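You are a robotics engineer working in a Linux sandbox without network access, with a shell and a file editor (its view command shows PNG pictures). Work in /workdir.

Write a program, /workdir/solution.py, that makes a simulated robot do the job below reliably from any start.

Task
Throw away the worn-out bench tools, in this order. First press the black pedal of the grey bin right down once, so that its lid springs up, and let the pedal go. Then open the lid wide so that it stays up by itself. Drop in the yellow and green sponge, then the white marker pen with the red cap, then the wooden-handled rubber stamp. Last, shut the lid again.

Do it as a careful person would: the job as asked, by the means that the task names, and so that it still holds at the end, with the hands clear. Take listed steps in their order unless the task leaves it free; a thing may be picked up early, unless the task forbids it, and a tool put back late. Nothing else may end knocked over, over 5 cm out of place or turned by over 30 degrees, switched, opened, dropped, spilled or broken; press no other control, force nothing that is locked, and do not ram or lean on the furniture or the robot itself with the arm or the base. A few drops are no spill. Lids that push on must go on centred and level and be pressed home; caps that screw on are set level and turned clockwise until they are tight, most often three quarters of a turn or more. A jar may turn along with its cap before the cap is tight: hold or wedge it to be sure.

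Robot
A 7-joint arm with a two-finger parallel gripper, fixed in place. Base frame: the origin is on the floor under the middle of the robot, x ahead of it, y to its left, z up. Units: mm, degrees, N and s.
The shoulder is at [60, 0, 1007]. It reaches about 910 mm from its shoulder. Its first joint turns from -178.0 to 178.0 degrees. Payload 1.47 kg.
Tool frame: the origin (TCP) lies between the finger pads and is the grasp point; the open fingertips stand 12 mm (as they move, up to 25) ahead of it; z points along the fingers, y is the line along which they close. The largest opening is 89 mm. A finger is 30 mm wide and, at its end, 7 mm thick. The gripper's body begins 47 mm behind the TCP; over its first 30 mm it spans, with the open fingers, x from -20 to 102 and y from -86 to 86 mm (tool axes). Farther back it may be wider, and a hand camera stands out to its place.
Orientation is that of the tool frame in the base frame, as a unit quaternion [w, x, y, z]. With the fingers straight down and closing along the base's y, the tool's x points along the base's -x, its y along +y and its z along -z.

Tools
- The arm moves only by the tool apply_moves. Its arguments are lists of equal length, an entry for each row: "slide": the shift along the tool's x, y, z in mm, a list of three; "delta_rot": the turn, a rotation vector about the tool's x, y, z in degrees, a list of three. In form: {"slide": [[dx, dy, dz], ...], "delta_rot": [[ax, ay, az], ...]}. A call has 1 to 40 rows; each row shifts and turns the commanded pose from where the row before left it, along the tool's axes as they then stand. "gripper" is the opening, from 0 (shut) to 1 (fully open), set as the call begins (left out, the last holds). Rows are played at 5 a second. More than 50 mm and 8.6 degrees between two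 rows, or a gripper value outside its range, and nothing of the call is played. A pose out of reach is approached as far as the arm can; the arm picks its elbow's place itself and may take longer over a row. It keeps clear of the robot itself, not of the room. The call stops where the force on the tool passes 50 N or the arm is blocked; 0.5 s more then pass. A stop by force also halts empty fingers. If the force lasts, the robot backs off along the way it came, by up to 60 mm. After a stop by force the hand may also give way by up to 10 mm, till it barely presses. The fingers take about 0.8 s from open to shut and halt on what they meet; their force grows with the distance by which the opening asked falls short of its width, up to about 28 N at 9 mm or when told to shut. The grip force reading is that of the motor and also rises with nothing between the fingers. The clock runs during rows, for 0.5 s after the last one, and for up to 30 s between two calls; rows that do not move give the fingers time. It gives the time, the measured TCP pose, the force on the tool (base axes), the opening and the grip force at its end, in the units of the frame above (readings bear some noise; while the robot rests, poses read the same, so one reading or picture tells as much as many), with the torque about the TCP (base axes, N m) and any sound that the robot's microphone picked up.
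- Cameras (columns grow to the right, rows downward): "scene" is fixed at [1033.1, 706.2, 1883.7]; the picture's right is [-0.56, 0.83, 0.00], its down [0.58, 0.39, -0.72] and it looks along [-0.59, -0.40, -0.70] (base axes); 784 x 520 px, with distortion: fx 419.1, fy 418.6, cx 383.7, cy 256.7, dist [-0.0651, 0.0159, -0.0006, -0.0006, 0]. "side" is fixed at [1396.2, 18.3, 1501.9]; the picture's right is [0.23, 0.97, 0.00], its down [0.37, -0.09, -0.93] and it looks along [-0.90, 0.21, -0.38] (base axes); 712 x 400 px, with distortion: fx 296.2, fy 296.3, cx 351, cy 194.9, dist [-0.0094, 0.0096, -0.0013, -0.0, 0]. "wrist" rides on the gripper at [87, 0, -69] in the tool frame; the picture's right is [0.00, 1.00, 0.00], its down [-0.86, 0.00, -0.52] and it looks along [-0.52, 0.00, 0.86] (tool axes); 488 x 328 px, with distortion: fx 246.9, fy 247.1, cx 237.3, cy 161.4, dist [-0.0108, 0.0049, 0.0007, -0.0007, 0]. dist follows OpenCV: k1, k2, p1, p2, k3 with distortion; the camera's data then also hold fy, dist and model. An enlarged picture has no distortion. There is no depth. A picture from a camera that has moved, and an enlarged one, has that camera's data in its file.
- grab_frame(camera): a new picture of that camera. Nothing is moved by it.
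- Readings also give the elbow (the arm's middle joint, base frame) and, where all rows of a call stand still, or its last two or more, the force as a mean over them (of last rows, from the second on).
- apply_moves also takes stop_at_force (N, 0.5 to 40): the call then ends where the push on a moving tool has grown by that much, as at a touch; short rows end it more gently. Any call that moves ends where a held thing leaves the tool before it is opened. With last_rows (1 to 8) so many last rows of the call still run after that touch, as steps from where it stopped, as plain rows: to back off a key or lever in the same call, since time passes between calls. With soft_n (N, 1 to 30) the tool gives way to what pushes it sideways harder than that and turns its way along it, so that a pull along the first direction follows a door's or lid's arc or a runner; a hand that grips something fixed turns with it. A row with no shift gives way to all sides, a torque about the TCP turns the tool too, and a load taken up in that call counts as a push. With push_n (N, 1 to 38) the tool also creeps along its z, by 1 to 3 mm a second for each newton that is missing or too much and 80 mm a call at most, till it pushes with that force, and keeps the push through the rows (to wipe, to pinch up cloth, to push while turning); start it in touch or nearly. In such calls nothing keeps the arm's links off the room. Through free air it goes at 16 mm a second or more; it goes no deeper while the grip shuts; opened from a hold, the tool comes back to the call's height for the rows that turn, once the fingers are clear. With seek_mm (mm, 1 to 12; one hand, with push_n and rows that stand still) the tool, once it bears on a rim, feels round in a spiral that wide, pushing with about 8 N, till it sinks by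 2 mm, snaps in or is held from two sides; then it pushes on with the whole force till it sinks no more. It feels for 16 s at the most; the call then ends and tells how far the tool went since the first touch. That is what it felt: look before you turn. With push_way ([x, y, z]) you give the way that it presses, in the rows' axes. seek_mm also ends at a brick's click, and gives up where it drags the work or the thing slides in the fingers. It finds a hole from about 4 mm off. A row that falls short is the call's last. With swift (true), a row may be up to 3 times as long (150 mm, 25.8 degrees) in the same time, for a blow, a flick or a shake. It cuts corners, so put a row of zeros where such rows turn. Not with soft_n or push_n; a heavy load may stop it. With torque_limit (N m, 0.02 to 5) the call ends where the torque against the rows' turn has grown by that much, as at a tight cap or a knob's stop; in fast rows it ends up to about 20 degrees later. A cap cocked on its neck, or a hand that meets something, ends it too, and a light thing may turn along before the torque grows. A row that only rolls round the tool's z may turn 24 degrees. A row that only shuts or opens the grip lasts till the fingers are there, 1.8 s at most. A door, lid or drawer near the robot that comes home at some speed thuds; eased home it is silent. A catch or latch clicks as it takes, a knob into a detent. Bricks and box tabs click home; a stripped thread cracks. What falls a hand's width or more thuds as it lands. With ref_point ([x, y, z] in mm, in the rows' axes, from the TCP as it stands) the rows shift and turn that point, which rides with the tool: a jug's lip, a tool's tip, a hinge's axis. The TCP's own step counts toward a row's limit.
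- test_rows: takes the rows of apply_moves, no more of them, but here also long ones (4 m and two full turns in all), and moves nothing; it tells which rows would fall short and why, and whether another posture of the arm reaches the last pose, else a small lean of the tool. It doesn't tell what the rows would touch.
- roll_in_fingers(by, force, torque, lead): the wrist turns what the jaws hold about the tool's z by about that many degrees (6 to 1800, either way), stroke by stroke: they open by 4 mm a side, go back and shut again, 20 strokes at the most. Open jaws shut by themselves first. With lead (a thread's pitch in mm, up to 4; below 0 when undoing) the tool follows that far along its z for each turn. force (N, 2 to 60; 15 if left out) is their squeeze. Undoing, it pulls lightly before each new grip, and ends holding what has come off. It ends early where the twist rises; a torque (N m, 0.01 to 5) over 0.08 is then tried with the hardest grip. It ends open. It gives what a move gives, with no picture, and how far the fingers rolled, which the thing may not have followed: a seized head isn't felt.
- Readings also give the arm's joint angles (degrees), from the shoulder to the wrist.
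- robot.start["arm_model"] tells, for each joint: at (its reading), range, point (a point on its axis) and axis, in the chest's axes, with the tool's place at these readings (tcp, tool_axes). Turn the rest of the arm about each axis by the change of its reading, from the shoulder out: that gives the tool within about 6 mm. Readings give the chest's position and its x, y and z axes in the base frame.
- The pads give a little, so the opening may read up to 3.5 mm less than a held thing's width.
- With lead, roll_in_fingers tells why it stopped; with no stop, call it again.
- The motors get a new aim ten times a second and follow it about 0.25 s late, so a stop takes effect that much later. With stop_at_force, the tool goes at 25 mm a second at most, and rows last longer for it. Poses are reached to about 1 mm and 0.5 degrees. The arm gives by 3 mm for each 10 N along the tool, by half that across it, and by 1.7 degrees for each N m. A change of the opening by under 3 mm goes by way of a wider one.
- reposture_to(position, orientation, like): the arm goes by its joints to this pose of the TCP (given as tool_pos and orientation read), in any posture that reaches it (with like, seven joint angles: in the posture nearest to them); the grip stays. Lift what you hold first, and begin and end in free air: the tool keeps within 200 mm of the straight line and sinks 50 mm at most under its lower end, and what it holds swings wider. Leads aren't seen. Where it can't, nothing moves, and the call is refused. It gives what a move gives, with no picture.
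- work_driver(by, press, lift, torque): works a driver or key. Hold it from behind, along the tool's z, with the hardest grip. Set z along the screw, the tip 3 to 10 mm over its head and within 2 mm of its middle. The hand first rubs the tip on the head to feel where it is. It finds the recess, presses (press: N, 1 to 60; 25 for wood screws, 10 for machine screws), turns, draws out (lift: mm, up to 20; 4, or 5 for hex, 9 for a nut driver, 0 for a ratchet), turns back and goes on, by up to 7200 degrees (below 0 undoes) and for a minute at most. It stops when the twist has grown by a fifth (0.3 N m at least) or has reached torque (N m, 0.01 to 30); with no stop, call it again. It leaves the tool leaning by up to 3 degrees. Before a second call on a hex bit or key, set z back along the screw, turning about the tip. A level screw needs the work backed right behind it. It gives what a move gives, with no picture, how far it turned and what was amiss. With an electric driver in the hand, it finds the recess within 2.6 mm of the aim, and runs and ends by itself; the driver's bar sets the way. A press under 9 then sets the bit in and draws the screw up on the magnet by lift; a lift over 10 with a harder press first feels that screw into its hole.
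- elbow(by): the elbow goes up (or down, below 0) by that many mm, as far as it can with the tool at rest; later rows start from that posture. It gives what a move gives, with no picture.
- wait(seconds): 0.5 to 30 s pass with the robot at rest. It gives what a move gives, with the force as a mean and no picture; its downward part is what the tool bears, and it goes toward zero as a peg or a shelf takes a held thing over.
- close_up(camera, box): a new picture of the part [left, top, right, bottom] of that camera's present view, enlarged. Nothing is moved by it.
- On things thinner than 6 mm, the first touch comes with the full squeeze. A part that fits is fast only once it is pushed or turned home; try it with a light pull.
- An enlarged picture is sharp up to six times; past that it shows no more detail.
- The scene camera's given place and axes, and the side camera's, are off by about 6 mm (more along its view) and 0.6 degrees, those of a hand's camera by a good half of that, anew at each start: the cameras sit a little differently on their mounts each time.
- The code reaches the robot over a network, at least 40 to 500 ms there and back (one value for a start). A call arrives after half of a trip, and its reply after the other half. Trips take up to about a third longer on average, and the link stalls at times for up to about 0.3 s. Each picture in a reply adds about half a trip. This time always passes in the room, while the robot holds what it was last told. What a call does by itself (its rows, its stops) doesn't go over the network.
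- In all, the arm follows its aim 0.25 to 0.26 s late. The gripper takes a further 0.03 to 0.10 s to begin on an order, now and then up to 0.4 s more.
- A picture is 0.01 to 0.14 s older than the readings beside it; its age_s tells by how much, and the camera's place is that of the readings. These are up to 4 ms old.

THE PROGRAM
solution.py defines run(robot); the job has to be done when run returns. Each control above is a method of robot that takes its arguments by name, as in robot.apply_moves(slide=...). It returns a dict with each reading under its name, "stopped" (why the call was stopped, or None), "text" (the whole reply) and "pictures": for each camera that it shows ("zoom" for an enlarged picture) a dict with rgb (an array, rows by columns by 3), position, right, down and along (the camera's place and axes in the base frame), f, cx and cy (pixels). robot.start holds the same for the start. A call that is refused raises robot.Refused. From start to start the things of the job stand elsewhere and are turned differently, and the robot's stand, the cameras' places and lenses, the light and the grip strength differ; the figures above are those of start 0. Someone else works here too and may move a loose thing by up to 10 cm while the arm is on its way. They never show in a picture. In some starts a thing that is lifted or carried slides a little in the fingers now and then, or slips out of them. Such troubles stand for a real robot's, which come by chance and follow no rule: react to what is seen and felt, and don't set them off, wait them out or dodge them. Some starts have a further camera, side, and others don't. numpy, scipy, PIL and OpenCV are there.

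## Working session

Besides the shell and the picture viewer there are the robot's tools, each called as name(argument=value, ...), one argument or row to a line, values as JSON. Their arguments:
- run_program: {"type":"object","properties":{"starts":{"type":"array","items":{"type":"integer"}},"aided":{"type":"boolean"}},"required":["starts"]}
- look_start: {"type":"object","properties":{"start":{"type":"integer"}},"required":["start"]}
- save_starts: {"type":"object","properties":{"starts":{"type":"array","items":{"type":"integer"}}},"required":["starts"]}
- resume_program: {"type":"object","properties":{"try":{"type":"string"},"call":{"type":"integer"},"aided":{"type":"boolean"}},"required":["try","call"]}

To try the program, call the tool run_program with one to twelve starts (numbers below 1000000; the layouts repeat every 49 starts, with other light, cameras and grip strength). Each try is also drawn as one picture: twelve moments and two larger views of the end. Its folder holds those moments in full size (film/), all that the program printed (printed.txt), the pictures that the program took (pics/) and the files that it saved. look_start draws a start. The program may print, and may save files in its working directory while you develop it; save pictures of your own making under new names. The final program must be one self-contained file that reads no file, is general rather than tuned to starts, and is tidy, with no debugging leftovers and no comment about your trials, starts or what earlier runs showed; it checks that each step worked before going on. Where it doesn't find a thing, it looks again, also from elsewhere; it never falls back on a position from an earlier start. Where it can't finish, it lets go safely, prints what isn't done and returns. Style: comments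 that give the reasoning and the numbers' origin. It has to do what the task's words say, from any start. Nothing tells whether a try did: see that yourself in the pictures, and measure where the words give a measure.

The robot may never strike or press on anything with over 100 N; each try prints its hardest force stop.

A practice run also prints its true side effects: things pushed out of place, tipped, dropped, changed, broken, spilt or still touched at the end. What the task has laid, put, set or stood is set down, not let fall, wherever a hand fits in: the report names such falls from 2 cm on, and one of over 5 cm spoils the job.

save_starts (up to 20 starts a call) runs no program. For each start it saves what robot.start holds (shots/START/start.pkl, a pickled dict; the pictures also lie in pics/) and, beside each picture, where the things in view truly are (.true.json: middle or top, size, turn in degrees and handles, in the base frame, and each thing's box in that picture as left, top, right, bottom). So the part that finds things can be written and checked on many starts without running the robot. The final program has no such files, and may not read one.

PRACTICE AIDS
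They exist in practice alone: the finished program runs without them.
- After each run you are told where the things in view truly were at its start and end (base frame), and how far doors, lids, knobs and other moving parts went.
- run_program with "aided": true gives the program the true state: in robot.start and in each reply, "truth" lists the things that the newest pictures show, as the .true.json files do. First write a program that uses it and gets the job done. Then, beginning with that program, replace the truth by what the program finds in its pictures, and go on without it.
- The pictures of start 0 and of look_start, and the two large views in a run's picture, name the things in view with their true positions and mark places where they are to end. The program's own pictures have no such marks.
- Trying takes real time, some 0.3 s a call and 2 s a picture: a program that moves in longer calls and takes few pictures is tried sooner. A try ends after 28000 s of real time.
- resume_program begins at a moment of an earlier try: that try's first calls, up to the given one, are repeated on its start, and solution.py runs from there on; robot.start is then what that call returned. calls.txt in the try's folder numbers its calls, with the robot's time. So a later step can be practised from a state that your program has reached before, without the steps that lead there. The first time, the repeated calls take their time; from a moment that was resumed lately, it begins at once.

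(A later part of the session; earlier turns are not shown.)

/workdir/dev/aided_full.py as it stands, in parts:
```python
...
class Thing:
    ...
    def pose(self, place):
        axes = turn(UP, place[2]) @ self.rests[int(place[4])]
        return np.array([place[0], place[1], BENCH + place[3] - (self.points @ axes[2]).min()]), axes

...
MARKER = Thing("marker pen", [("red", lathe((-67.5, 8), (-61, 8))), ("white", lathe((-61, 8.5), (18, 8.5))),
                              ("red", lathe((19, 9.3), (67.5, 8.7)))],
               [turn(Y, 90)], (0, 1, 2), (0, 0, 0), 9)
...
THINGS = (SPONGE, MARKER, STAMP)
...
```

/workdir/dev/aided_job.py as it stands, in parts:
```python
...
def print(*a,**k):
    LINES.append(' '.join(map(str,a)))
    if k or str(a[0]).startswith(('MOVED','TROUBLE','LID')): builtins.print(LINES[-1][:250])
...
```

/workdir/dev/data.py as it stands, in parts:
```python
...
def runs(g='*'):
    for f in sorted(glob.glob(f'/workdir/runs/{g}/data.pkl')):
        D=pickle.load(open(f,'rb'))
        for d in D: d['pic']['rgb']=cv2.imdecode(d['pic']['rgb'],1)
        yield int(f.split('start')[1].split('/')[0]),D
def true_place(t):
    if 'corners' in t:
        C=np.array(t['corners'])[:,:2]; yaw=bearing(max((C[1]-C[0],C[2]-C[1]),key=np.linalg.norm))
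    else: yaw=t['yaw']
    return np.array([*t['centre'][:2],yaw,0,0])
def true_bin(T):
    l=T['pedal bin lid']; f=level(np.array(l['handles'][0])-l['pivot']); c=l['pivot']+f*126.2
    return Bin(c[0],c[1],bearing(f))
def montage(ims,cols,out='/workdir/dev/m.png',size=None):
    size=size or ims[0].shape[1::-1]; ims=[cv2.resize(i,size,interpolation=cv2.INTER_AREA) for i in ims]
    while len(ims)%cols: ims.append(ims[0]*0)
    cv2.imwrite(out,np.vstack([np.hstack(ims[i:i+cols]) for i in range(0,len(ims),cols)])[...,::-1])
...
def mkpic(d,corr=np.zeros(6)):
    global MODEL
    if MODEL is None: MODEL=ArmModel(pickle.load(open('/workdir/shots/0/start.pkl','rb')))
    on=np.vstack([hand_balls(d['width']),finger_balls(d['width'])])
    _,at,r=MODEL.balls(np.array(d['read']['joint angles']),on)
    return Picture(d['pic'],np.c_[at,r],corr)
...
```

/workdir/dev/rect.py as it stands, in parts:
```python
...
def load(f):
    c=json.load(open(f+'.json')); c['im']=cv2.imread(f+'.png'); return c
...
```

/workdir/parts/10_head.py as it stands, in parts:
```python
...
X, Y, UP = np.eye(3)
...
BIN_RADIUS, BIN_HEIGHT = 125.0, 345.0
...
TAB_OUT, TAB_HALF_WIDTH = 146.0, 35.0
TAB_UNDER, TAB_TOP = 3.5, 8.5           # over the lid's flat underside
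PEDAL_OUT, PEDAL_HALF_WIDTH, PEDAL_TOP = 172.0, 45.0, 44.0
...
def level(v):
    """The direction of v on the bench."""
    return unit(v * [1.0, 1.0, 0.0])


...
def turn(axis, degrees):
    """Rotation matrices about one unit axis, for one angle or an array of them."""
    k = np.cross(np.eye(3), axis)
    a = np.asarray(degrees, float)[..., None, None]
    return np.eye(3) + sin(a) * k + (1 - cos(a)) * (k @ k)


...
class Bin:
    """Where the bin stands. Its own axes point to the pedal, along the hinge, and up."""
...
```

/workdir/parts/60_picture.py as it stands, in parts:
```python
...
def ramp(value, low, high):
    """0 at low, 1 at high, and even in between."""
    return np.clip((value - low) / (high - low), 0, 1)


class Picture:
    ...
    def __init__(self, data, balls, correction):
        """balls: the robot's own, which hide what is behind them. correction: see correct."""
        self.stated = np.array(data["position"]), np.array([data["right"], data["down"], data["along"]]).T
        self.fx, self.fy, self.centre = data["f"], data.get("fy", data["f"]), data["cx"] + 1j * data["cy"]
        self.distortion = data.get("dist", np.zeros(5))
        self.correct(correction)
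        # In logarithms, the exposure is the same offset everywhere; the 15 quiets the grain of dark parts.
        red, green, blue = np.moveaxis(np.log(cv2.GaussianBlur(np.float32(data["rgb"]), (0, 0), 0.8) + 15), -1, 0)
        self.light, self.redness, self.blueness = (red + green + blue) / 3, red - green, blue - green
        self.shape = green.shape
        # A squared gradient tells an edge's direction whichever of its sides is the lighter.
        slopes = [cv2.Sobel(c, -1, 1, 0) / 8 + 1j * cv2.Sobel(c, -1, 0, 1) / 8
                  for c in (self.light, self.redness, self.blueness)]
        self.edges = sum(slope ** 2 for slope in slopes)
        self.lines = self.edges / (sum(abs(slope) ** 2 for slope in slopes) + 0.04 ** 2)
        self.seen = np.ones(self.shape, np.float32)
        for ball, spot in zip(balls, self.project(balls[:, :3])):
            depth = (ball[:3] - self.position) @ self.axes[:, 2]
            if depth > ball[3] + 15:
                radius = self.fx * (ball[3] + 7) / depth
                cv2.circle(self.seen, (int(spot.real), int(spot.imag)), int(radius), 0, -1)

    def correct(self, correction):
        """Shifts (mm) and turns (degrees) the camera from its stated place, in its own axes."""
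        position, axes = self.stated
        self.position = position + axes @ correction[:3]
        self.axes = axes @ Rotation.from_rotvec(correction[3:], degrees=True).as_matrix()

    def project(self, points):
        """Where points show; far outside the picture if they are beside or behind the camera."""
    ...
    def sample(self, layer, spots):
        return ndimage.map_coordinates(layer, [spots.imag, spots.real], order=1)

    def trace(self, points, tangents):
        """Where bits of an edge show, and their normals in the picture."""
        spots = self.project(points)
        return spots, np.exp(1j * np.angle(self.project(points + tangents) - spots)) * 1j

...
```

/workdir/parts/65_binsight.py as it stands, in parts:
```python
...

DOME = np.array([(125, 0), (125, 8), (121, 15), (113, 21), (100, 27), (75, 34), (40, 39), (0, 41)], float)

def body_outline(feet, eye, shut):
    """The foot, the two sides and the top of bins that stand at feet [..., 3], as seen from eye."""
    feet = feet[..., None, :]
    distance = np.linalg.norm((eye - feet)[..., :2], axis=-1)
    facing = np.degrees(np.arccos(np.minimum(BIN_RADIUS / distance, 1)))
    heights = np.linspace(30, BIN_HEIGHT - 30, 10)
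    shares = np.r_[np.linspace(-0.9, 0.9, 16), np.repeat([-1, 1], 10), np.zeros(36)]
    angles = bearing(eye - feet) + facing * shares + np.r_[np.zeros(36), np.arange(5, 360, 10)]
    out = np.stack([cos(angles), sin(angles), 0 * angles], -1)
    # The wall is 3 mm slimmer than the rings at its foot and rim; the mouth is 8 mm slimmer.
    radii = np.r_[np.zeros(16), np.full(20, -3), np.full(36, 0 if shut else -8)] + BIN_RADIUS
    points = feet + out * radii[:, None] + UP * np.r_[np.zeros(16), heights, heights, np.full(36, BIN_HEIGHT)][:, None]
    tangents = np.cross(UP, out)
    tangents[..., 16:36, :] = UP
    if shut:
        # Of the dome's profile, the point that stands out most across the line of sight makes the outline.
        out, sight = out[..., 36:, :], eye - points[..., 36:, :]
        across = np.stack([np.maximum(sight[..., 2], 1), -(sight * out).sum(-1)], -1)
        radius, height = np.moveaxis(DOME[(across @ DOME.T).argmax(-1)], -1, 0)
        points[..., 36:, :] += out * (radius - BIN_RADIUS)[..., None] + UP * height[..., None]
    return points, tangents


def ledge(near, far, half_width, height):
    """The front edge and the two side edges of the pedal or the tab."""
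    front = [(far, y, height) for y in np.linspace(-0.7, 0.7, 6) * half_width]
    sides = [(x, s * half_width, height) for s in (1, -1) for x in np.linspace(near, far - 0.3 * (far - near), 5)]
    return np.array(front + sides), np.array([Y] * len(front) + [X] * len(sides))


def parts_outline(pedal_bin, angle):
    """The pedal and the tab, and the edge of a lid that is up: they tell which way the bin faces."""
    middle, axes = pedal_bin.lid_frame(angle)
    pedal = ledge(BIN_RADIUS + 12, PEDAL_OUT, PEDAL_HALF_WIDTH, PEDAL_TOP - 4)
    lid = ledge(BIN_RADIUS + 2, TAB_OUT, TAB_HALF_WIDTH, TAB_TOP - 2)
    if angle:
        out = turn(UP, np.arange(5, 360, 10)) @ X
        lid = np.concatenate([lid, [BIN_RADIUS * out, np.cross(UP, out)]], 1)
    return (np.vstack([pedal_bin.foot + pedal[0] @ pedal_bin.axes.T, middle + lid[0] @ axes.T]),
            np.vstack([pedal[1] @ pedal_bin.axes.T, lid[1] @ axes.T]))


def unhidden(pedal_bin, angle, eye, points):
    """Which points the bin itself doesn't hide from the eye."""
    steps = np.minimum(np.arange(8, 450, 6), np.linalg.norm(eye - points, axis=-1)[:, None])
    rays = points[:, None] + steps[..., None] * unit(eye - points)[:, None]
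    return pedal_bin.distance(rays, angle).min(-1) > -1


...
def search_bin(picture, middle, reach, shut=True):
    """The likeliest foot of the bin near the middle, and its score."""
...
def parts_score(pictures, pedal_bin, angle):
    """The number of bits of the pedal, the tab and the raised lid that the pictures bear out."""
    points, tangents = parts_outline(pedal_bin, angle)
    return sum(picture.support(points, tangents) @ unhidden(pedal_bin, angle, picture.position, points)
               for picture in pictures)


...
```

View /workdir/dev/m.png

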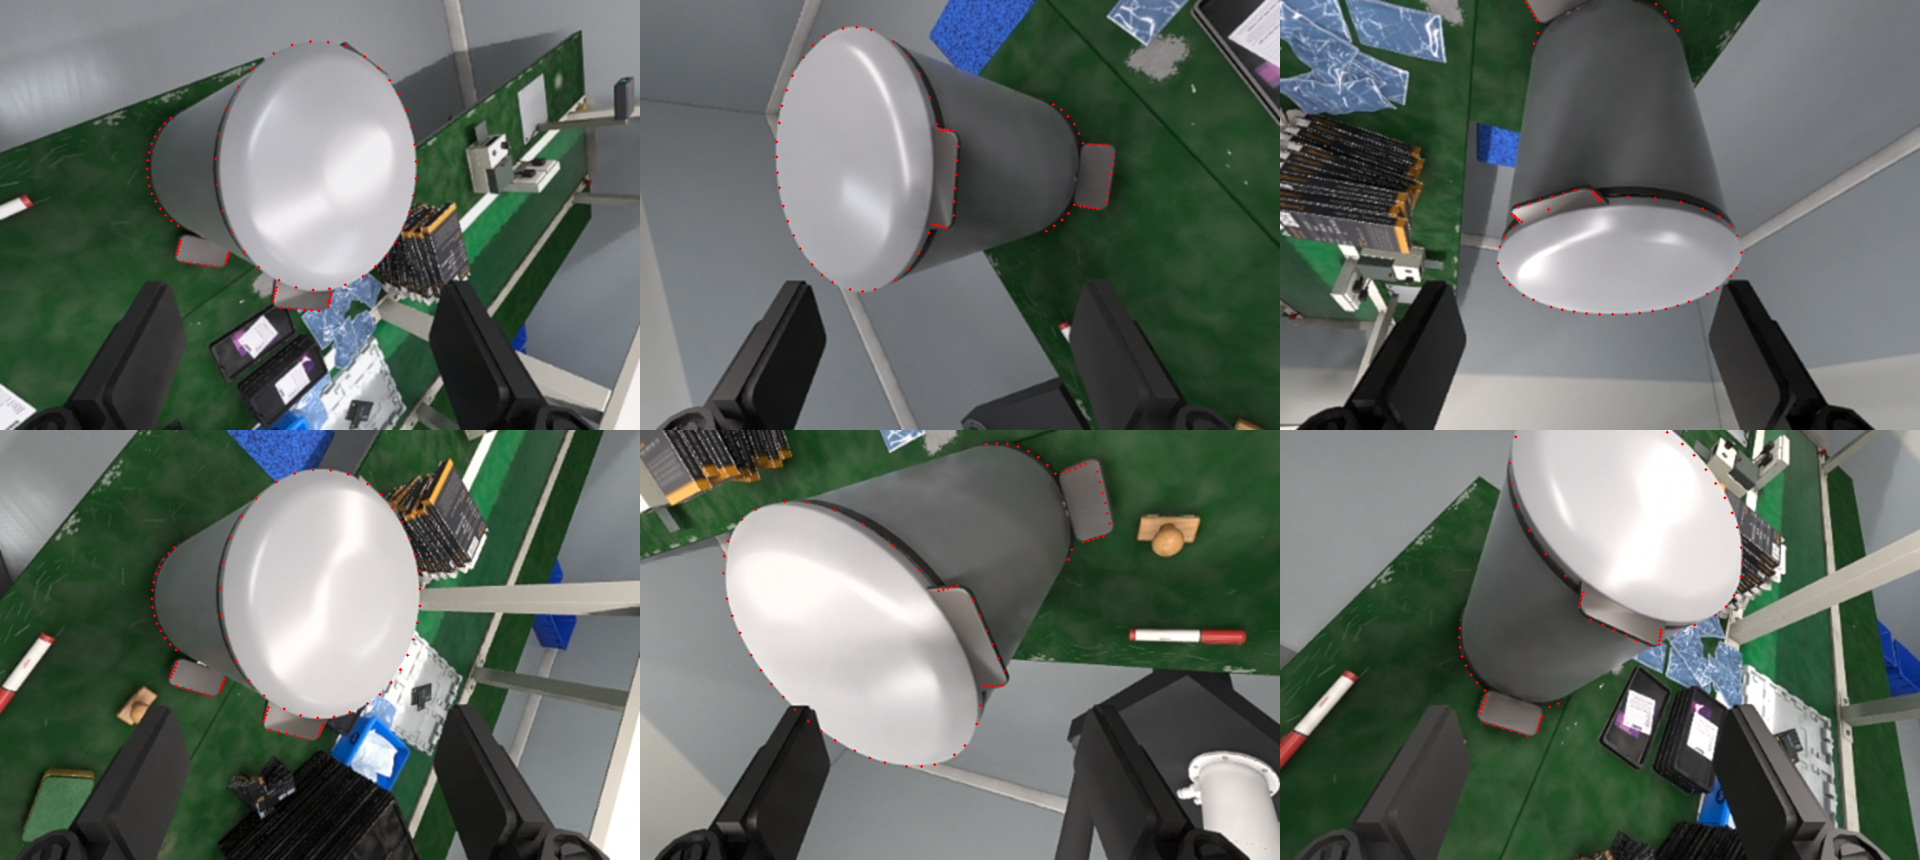

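```bash
cd /workdir && sed -i 's/    return pedal_bin.distance(rays, angle).min(-1) > -1/    return (pedal_bin.distance(rays, angle) > -3.2).all(-1)/; s/np.arange(8, 450, 6)/np.arange(4, 450, 1.5)/' parts/65_binsight.py && cat > dev/calib.py <<'E'
from data import *
from scipy.sparse import lil_matrix
R=[]
for n,D in runs():
    B=true_bin(D[0]['truth']); R.append((n,B,[mkpic(d) for d in D if re.fullmatch('bin[1-4]|end',d['tag'])]))
names='foot wall lidnear lidfar pedfront pedside tabfront tabside'.split(); G=np.zeros(19); V=np.zeros((len(R),9))
for reach in (4,3,2,2,1.5):
    M=[]
    for i,(n,B,P) in enumerate(R):
        for p in P:
            p.correct(V[i,3:]); b=Bin(*(B.place+V[i,:3]+G[18]*B.front))
            pts,tan=np.concatenate([body_outline(b.foot,p.position,True),parts_outline(b,0)],1); vis=unhidden(b,0,p.position,pts)
            L=(pts-b.foot)@b.axes; g=np.r_[[0]*16,[1]*20,np.where(L[36:72,2]<BIN_HEIGHT+4,2,3),[4]*6,[5]*10,[6]*6,[7]*10]
            o=level(L); o[(g==4)|(g==6)]=X; k=(g==5)|(g==7); o[k]=Y*np.sign(L[k,1:2])
            spots,nor=p.trace(b.foot+(L+o*G[g,None]+UP*G[8+g,None])@b.axes.T,tan); spots=spots+G[16]+1j*G[17]
            off=np.arange(-2*reach,2*reach+.1,.25); e=p.sample(p.edges,spots[:,None]+nor[:,None]*off); s=(e/nor[:,None]**2).real*np.exp(-(off/reach)**2/2)
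            spots=spots+nor*off[s.argmax(-1)]; tr=ramp((p.sample(p.lines*p.seen,spots)/nor**2).real,.1,.8)*vis
            M.append((i,B,p,L,o,g,spots,nor,tr))
    def f(x):
        G,V=x[:19],x[19:].reshape(-1,9); E=[G/3,(V/[.5,.5,.2,3,3,4,.3,.3,.3]).ravel()]
        for i,B,p,L,o,g,spots,nor,tr in M:
            p.correct(V[i,3:]); b=Bin(*(B.place+V[i,:3]+G[18]*B.front))
            r=((p.project(b.foot+(L+o*G[g,None]+UP*G[8+g,None])@b.axes.T)+G[16]+1j*G[17]-spots)/nor).real; E.append(tr*r/np.sqrt(1+(2*r/reach)**2))
        return np.concatenate(E)
    x=np.r_[G,V.ravel()]; S=lil_matrix((len(f(x)),len(x))); S.setdiag(1); S[:,:19]=1
    for k,m in enumerate(M): S[len(x)+104*k:len(x)+104*k+104,19+9*m[0]:28+9*m[0]]=1
    from scipy.optimize._numdiff import approx_derivative
    x=optimize.least_squares(f,x,jac=lambda x:approx_derivative(f,x,'2-point',abs_step=1e-4,sparsity=S).toarray(),max_nfev=12).x; G,V=x[:19],x[19:].reshape(-1,9)
r=f(x)[len(x):]; g=np.concatenate([m[5] for m in M]); tr=np.concatenate([m[8] for m in M])
for k,nm in enumerate(names): print(nm,f'out {G[k]:.1f} up {G[8+k]:.1f} rms {np.sqrt(np.mean(r[(g==k)&(tr>.5)]**2)):.2f} trust {tr[g==k].mean():.2f}')
print('px',G[16:18].round(2),'front',G[18]); print('mean',V.mean(0)*10,'sd',V.std(0)*10)
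pickle.dump({n:V[i,3:] for i,(n,_,_) in enumerate(R)},open('dev/corr_true.pkl','wb'))
E
OMP_NUM_THREADS=1 python dev/calib.py
```

```text
foot out -3.2 up 20.5 rms 0.26 trust 0.66
wall out 0.6 up -0.0 rms 0.28 trust 0.93
lidnear out -2.2 up 0.9 rms 0.40 trust 0.85
lidfar out -0.1 up 3.6 rms 0.35 trust 0.80
pedfront out 2.1 up 1.1 rms 0.26 trust 0.87
pedside out 2.1 up 2.6 rms 0.20 trust 0.85
tabfront out -1.2 up 4.2 rms 0.27 trust 0.90
tabside out 1.0 up 3.9 rms 0.42 trust 0.78
px [-0.6 -0. ] front -1.0405584736418227
mean [-0.   0.8  0.2  7.5 -2.2  2.4  0.5 -0.5 -0.3] sd [ 5.4  5.6  0.5 18.  16.1 39.8  1.2  1.9  1.7]
```

```bash
cd /workdir && python - <<'E'
s=open('parts/60_picture.py').read()
s=s.replace("""        self.fx, self.fy, self.centre = data["f"], data.get("fy", data["f"]), data["cx"] + 1j * data["cy"]
""","""        self.fx, self.fy = data["f"], data.get("fy", data["f"])
        self.centre = complex(data["cx"] - 0.5, data["cy"] - 0.5)       # counted from the first pixel's middle
""")
open('parts/60_picture.py','w').write(s)
s=open('parts/65_binsight.py').read()
s=s.replace("DOME = np.array([(125, 0), (125, 8), (121, 15), (113, 21), (100, 27), (75, 34), (40, 39), (0, 41)], float)",
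"# The lid's profile, as radius and height.\nDOME = np.array([(123, 1), (124, 11), (121, 18), (113, 24), (100, 29), (75, 36), (40, 40), (0, 41)], float)")
s=s.replace("""    # The wall is 3 mm slimmer than the rings at its foot and rim; the mouth is 8 mm slimmer.
    radii = np.r_[np.zeros(16), np.full(20, -3), np.full(36, 0 if shut else -8)] + BIN_RADIUS
    points = feet + out * radii[:, None] + UP * np.r_[np.zeros(16), heights, heights, np.full(36, BIN_HEIGHT)][:, None]
""","""    # The wall is 2.5 mm slimmer than the rim and the mouth 8 mm; it ends on a dark ring, 20 mm high.
    radii = BIN_RADIUS - np.repeat([2.5, 0 if shut else 8], 36)
    heights = np.r_[np.full(16, 20), heights, heights, np.full(36, BIN_HEIGHT)]
    points = feet + out * radii[:, None] + UP * heights[:, None]
""")
s=s.replace("ledge(BIN_RADIUS + 12, PEDAL_OUT, PEDAL_HALF_WIDTH, PEDAL_TOP - 4)","ledge(BIN_RADIUS + 12, PEDAL_OUT + 1, PEDAL_HALF_WIDTH + 2, PEDAL_TOP - 2)")
s=s.replace("ledge(BIN_RADIUS + 2, TAB_OUT, TAB_HALF_WIDTH, TAB_TOP - 2)","ledge(BIN_RADIUS + 2, TAB_OUT - 1, TAB_HALF_WIDTH + 1, TAB_TOP + 1)")
open('parts/65_binsight.py','w').write(s)
E
sed -i 's|E=\[G/3,|E=[G/np.r_[[3]*16,.02,.02,3],|' dev/calib.py; OMP_NUM_THREADS=1 python dev/calib.py; OMP_NUM_THREADS=1 python dev/t.py
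```

```text
foot out -0.1 up 6.0 rms 0.23 trust 0.67
wall out -0.1 up -0.0 rms 0.28 trust 0.93
lidnear out -0.8 up -1.0 rms 0.38 trust 0.85
lidfar out 0.8 up -0.2 rms 0.37 trust 0.80
pedfront out 1.0 up 0.2 rms 0.27 trust 0.87
pedside out 0.0 up 1.3 rms 0.19 trust 0.85
tabfront out -0.4 up 1.0 rms 0.27 trust 0.90
tabside out -0.1 up 1.0 rms 0.42 trust 0.81
px [0. 0.] front -0.9154148445162004
mean [-0.3  0.6  0.1  8.  -4.   6.7  1.3 -0.4 -0.4] sd [ 5.4  5.5  0.5 18.2 16.2 39.2  1.3  1.9  1.7]
   2 s0.78 [ 1.9 -2. ] [-0.6 -2.8] yaw 1 28/11 2 [3.1 1.1 0.1] [ 2.6 -1.4  2.6] [ 3. -1.  0.] 0.7s
  52 s0.60 [-2.4  4. ] [-3.   3.7] yaw 1 29/6 2 [-0.9  4.8  0.2] [ 3.9 -1.1 11. ] [ 0. -1. -1.] 0.9s
  53 s0.88 [-2.4 -1.8] [-3.6 -2. ] yaw 1 20/6 2 [-1.5  0.8  0.1] [ 3.  -0.1  3.1] [ 2. -1.  1.] 0.7s
  55 s0.75 [-1.   0.7] [-1.8 -0.1] yaw 1 30/8 2 [-1.3  3.5  0.3] [ 0.8 -1.7  7.7] [4. 0. 0.] 1.1s
  56 s0.80 [-2.9  0.7] [-4.1  0.6] yaw 1 26/8 2 [-2.6  1.9  0.3] [0.7 1.5 0.1] [ 1.  0. -0.] 1.3s
  57 s0.70 [-1.   3.8] [-3.3  2.6] yaw 1 29/8 2 [1.9 2.1 0.1] [-0.1  1.5  7.5] [ 2. -2. -0.] 1.2s
 107 s0.78 [ 2.2 -4.4] [ 1.7 -2.6] yaw 1 28/5 2 [ 2.   0.5 -0.1] [ 0.6 -0.8 -1.9] [ 2.  5. -1.] 0.9s
 157 s0.85 [4.5 2. ] [3.6 1.4] yaw 0 19/7 2 [-0.8  1.8 -0.1] [ 1.3 -2.9 -1.4] [ 3. -1.  1.] 0.8s
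 207 s0.79 [ 5.6 -2.6] [ 2.8 -0.9] yaw 1 26/6 2 [ 2.1  1.6 -0. ] [ 2.1 -0.8 -4.8] [ 4. -2. -0.] 0.9s
 257 s0.81 [0.2 1.1] [-0.8  0.5] yaw 2 17/7 2 [-2.1 -0.4 -0.2] [ 1.1  0.3 -2.8] [ 2. -1. -2.] 0.9s
 308 s0.85 [2.9 2.9] [1.7 0. ] yaw 0 23/8 2 [-0.2  0.5 -0.2] [ 1.2 -1.2  1.9] [ 4. -2. -0.] 0.8s
 358 s0.80 [0.1 3.2] [-0.4  1. ] yaw 1 30/6 2 [-0.4  0.9  0.4] [-2.5 -0.5  5.1] [ 1. -0.  2.] 0.8s
 409 s0.73 [4.2 0.1] [ 3.4 -0.9] yaw 1 21/9 2 [2.4 2.1 0.1] [ 2.4  0.9 -1.1] [ 1.  1. -0.] 0.7s
 459 s0.65 [-1.6  1.1] [-1.5 -1. ] yaw 0 15/7 2 [0.1 1.3 0. ] [-0.4 -3.1 -7.8] [-2. -2.  2.] 0.6s
 509 s0.82 [ 0.2 -4.3] [-0.9 -2.3] yaw 0 27/6 2 [0.7 1.  0.2] [-0.2 -3.6  2.8] [3. 0. 0.] 0.8s
 559 s0.88 [-0.7 -0.1] [ 0.3 -0.6] yaw 1 19/7 2 [-0.9  2.6 -0.3] [ 0.9 -2.3  0.2] [ 0. -1. -1.] 0.7s
 610 s0.82 [ 1.  -2.3] [ 2.1 -2.1] yaw 1 25/5 3 [-0.7  1.6  0.3] [ 0.5 -2.2  2.6] [ 1.  3. -1.] 0.8s
 660 s0.80 [ 1.9 -0.1] [ 0.4 -1.1] yaw 1 30/7 3 [0.4 1.3 0.1] [ 0.9 -0.2  3.8] [ 1. -2.  0.] 0.9s
 710 s0.84 [ 0.7 -2.1] [ 1.2 -3.8] yaw 0 30/6 3 [-1.8  0.6 -0.1] [ 3.5 -1.1  4.5] [ 2.  0. -2.] 0.9s
 760 s0.76 [0.4 0.2] [1.4 1.5] yaw 0 27/8 3 [1.6 3.1 0.1] [ 0.4 -0.7 -0.2] [ 1.  4. -3.] 2.0s
 811 s0.75 [-0.5 -3.5] [-3.  -3.5] yaw 1 20/6 3 [-0.4  0.6 -0.1] [1.1 2.3 1.6] [ 1.  1. -1.] 1.4s
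 861 s0.77 [2.6 4.9] [0.9 1.7] yaw 0 27/9 3 [ 1.3  1.6 -0. ] [-0.3  1.4  0.3] [ 3. -4. -2.] 1.6s
 911 s0.73 [ 1.8 -0.2] [0.3 1.8] yaw 0 27/8 3 [-0.8 -0.5  0.2] [-2.4  2.1 -3.5] [ 3. -1.  2.] 1.6s
 961 s0.74 [-3.1  0.8] [-0.7  1.8] yaw 0 21/6 3 [-2.   1.7 -0.2] [-1.9  0.7  5.4] [-0.  1.  0.] 0.9s
```

```bash
cd /workdir && sed -i 's/np.full(16, 20)/np.full(16, 25)/; s/dark ring, 20 mm high/dark ring, 25 mm high/; s/PEDAL_OUT + 1, PEDAL_HALF_WIDTH + 2, PEDAL_TOP - 2/PEDAL_OUT + 2, PEDAL_HALF_WIDTH + 2, PEDAL_TOP - 2/; s/(123, 1), (124, 11), (121, 18), (113, 24)/(122.5, 0), (124, 11), (122, 18), (114, 24)/' parts/65_binsight.py; sed -i 's/f\*126.2/f*125.3/' dev/data.py; OMP_NUM_THREADS=1 python dev/t.py | sed 's/.*yaw//' | awk -F'[][]' '{printf "[%s] ", $2}'; echo
cat > dev/t2.py <<'E'
from data import *
CORR=pickle.load(open('dev/corr.pkl','rb'))
for n,D in runs('010*'):
    B=true_bin(D[0]['truth']); line=f'{n}'
    for d in D:
        if d['tag'] in('bin4','lid','end','sponge_in'):
            p=mkpic(d,CORR[n]); a,b=search_bin(p,B.foot,130,True),search_bin(p,B.foot,130,False)
            out=turn(UP,np.arange(0,360,10))@X
            inner=np.median(p.sample(p.light,p.project(B.mouth+100*out))); ring=np.median(p.sample(p.light,p.project(B.mouth+121*out)));  outer=np.median(p.light)
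            line+=f' | {d["tag"][:4]} shut {a[1]:.2f} ({np.linalg.norm(a[0]-B.foot):.0f}) open {b[1]:.2f} ({np.linalg.norm(b[0]-B.foot):.0f}) {inner-ring:.1f} {inner-outer:.1f}'
            if d['tag']=='lid':
                A=np.arange(40,100); s=np.array([parts_score([p],B,x) for x in A]); line+=f' ang {A[s.argmax()]} {s.max():.0f}/{s[abs(A-94)>4].max():.0f}'
    print(line)
E
OMP_NUM_THREADS=1 python dev/t2.py
```

```text
[ 2.4 -0.   0.3] [-0.6  3.1  0.3] [-1.  -0.3  0.2] [-1.5  1.9  0.5] [-2.5  0.6  0.4] [1.6 0.6 0.3] [ 1.  -0.4  0.1] [-0.1  1.1 -0. ] [1.2 0.8 0.2] [-0.9 -1.   0.1] [ 0.8 -0.  -0.1] [ 0.2 -0.4  0.6] [0.6 2.2 0. ] [0.5 1.1 0.3] [-0.5  0.4  0.3] [-0.1  1.7 -0.1] [-0.1  0.6  0.4] [1.3 0.6 0.2] [-1.1 -0.1  0.1] [ 0.6  2.6 -0.1] [-0.8 -1.  -0.2] [1.3 0.5 0. ] [-0.9 -1.8  0.1] [-1.2  0.8 -0.1] 
610 | bin4 shut 0.79 (0) open 0.54 (2) 0.0 0.5 | lid shut 0.50 (2) open 0.72 (2) -1.0 -1.2 ang 96 25/20 | spon shut 0.23 (18) open 0.30 (6) -0.6 -0.2 | end shut 0.67 (2) open 0.39 (2) 0.1 0.4
660 | bin4 shut 0.69 (2) open 0.51 (2) 0.0 0.8 | lid shut 0.48 (2) open 0.68 (2) -1.0 -1.0 ang 94 20/16 | spon shut 0.24 (22) open 0.32 (6) -0.1 -0.2 | end shut 0.59 (3) open 0.32 (6) 0.1 0.5
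710 | bin4 shut 0.65 (2) open 0.48 (2) 0.3 1.0 | lid shut 0.67 (2) open 0.86 (2) -1.1 -1.0 ang 97 44/43 | spon shut 0.22 (37) open 0.33 (4) -0.1 -0.2 | end shut 0.63 (0) open 0.35 (23) 0.1 0.5
760 | bin4 shut 0.81 (3) open 0.52 (4) 0.1 0.8 | lid shut 0.68 (4) open 0.89 (4) -0.9 -0.8 ang 97 39/38 | spon shut 0.18 (16) open 0.28 (8) -0.2 -0.0 | end shut 0.80 (2) open 0.51 (2) 0.1 0.6
811 | bin4 shut 0.73 (0) open 0.51 (0) 0.0 0.9 | lid shut 0.50 (2) open 0.69 (2) -1.2 -0.9 ang 92 29/24 | spon shut 0.24 (58) open 0.31 (4) -0.7 -0.2
861 | bin4 shut 0.79 (2) open 0.53 (2) 0.1 1.0 | lid shut 0.50 (3) open 0.70 (2) -1.0 -0.7 ang 92 29/26 | spon shut 0.25 (22) open 0.29 (7) -0.4 -0.2 | end shut 0.71 (0) open 0.38 (4) 0.0 0.8
911 | bin4 shut 0.83 (0) open 0.54 (0) 0.1 1.0 | lid shut 0.50 (0) open 0.69 (2) -1.2 -0.8 ang 92 30/26 | spon shut 0.25 (63) open 0.25 (63) -0.4 -0.2 | end shut 0.63 (3) open 0.34 (23) 0.0 0.7
961 | bin4 shut 0.62 (6) open 0.46 (0) 0.6 0.7 | lid shut 0.66 (3) open 0.86 (2) -1.0 -1.1 ang 94 39/23 | spon shut 0.24 (26) open 0.28 (7) 4.0 -0.1 | end shut 0.53 (0) open 0.31 (3) 0.1 0.4
```

```bash
cd /workdir && cat > dev/t3.py <<'E'
from data import *
CORR=pickle.load(open('dev/corr_true.pkl','rb'))
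def draw(p,t,pl):
    m,A=t.pose(pl); lab=np.zeros(p.shape,np.uint8)
    for i in np.argsort([-np.linalg.norm(m+pts.mean(0)@A.T-p.position) for _,pts in t.parts]):
        z=p.project(m+t.parts[i][1]@A.T); cv2.fillConvexPoly(lab,cv2.convexHull(np.int32(np.c_[z.real,z.imag]*16)),int(i)+1,shift=4)
    return lab
S={}; ims=[]; rng=np.random.default_rng(0)
for n,D in runs():
    for d in D:
        if d['cam']=='wrist' and re.search('far|near|_at',d['tag']):
            t=[t for t in THINGS if t.name[:6]==d['tag'][:6]][0]; p=mkpic(d,CORR[n]); pl=true_place(d['truth'][t.name])
            if t is MARKER:
                pl=max((pl,pl+[0,0,180,0,0]),key=lambda q:(p.redness*(draw(p,t,q)==3)).sum()-(p.redness*(draw(p,t,q)==2)).sum())
            lab=draw(p,t,pl); ring=(cv2.dilate(lab,np.ones((61,61)))>0)&(cv2.dilate(lab,np.ones((9,9)))==0)&(p.seen>0)
            L=np.median(p.light[ring]); F=np.stack([p.redness,p.blueness,p.light-L],-1)
            for c,m in [(c,(cv2.erode(np.uint8(lab==i+1),np.ones((3,3)))>0)&(p.seen>0)) for i,(c,_) in enumerate(t.parts)]+[('bench',ring)]:
                if m.sum()>5: S.setdefault(c,[]).append(F[m][rng.integers(m.sum(),size=40)])
            if 'near' in d['tag']:
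                im=d['pic']['rgb'].copy(); e=cv2.morphologyEx(lab,cv2.MORPH_GRADIENT,np.ones((2,2)))>0; im[e]=(255,0,255); z=p.project(t.pose(pl)[0])
                ims.append(cv2.getRectSubPix(im,(150,180),(z.real,z.imag)))
pl=np.full((500,1500,3),255,np.uint8); col=dict(yellow=(220,200,0),scourer=(0,200,200),red=(255,0,0),white=(120,120,120),wood=(160,80,20),bench=(0,90,0))
for c in S:
    F=np.vstack(S[c]); print(c,*[np.percentile(F[:,k],[3,15,50,85,97]).round(2).tolist() for k in range(3)])
    for a,b,l in F:
        for x,y in((200+a*170,100-b*200),(700+a*170,350-l*130),(1380+b*200,350-l*130)): cv2.circle(pl,(int(x),int(y)),1,col[c],-1)
montage(ims[:30],10); im=cv2.imread('dev/m.png'); cv2.imwrite('dev/m.png',np.vstack([im,pl[...,::-1]]))
E
OMP_NUM_THREADS=1 python dev/t3.py
```

```text
Traceback (most recent call last):
  File "/workdir/dev/t3.py", line 21, in <module>
    ims.append(cv2.getRectSubPix(im,(150,180),(z.real,z.imag)))
               ~~~~~~~~~~~~~~~~~^^^^^^^^^^^^^^^^^^^^^^^^^^^^^^
cv2.error: OpenCV(4.12.0) :-1: error: (-5:Bad argument) in function 'getRectSubPix'
> Overload resolution failed:
>  - Can't parse 'center'. Sequence item with index 0 has a wrong type
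>  - Can't parse 'center'. Sequence item with index 0 has a wrong type
```

View /workdir/dev/m.png

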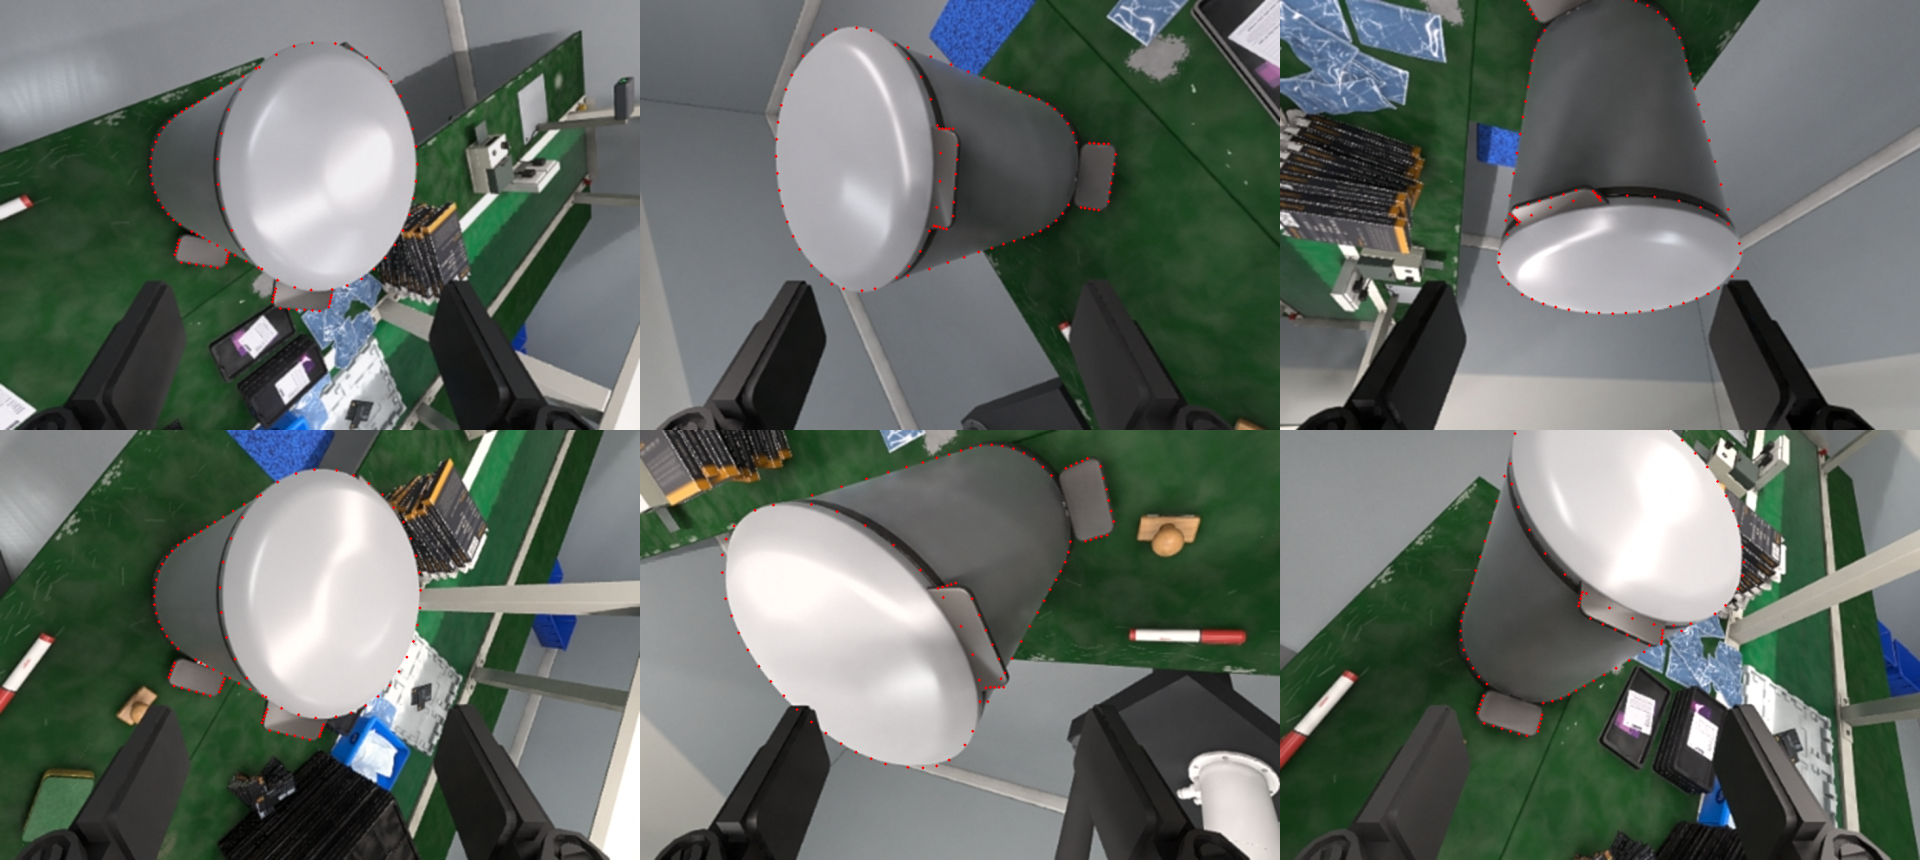

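```bash
cd /workdir && sed -i 's/(z.real,z.imag)))$/(float(z.real),float(z.imag))))/' dev/t3.py && OMP_NUM_THREADS=1 python dev/t3.py
```

```text
scourer [-0.46, -0.43, -0.39, -0.34, -0.3] [-0.36, -0.34, -0.31, -0.27, -0.24] [-0.31, 0.17, 0.47, 0.56, 0.64]
bench [-0.67, -0.58, -0.46, -0.35, -0.02] [-0.57, -0.5, -0.42, -0.35, -0.01] [-0.35, -0.15, -0.0, 0.15, 0.53]
red [0.01, 0.46, 0.75, 0.92, 0.99] [-0.33, -0.15, -0.06, -0.02, 0.01] [-0.33, 0.26, 0.62, 0.86, 1.07]
white [-0.17, -0.04, -0.0, 0.03, 0.36] [-0.15, -0.06, -0.02, 0.0, 0.03] [0.06, 1.05, 1.4, 1.54, 1.6]
wood [-0.09, 0.19, 0.24, 0.29, 0.32] [-0.51, -0.45, -0.39, -0.31, -0.24] [-0.23, 0.11, 0.59, 0.96, 1.08]
yellow [-0.29, -0.07, 0.05, 0.09, 0.12] [-0.68, -0.63, -0.56, -0.46, -0.38] [-0.32, 0.02, 0.45, 0.69, 0.88]
```

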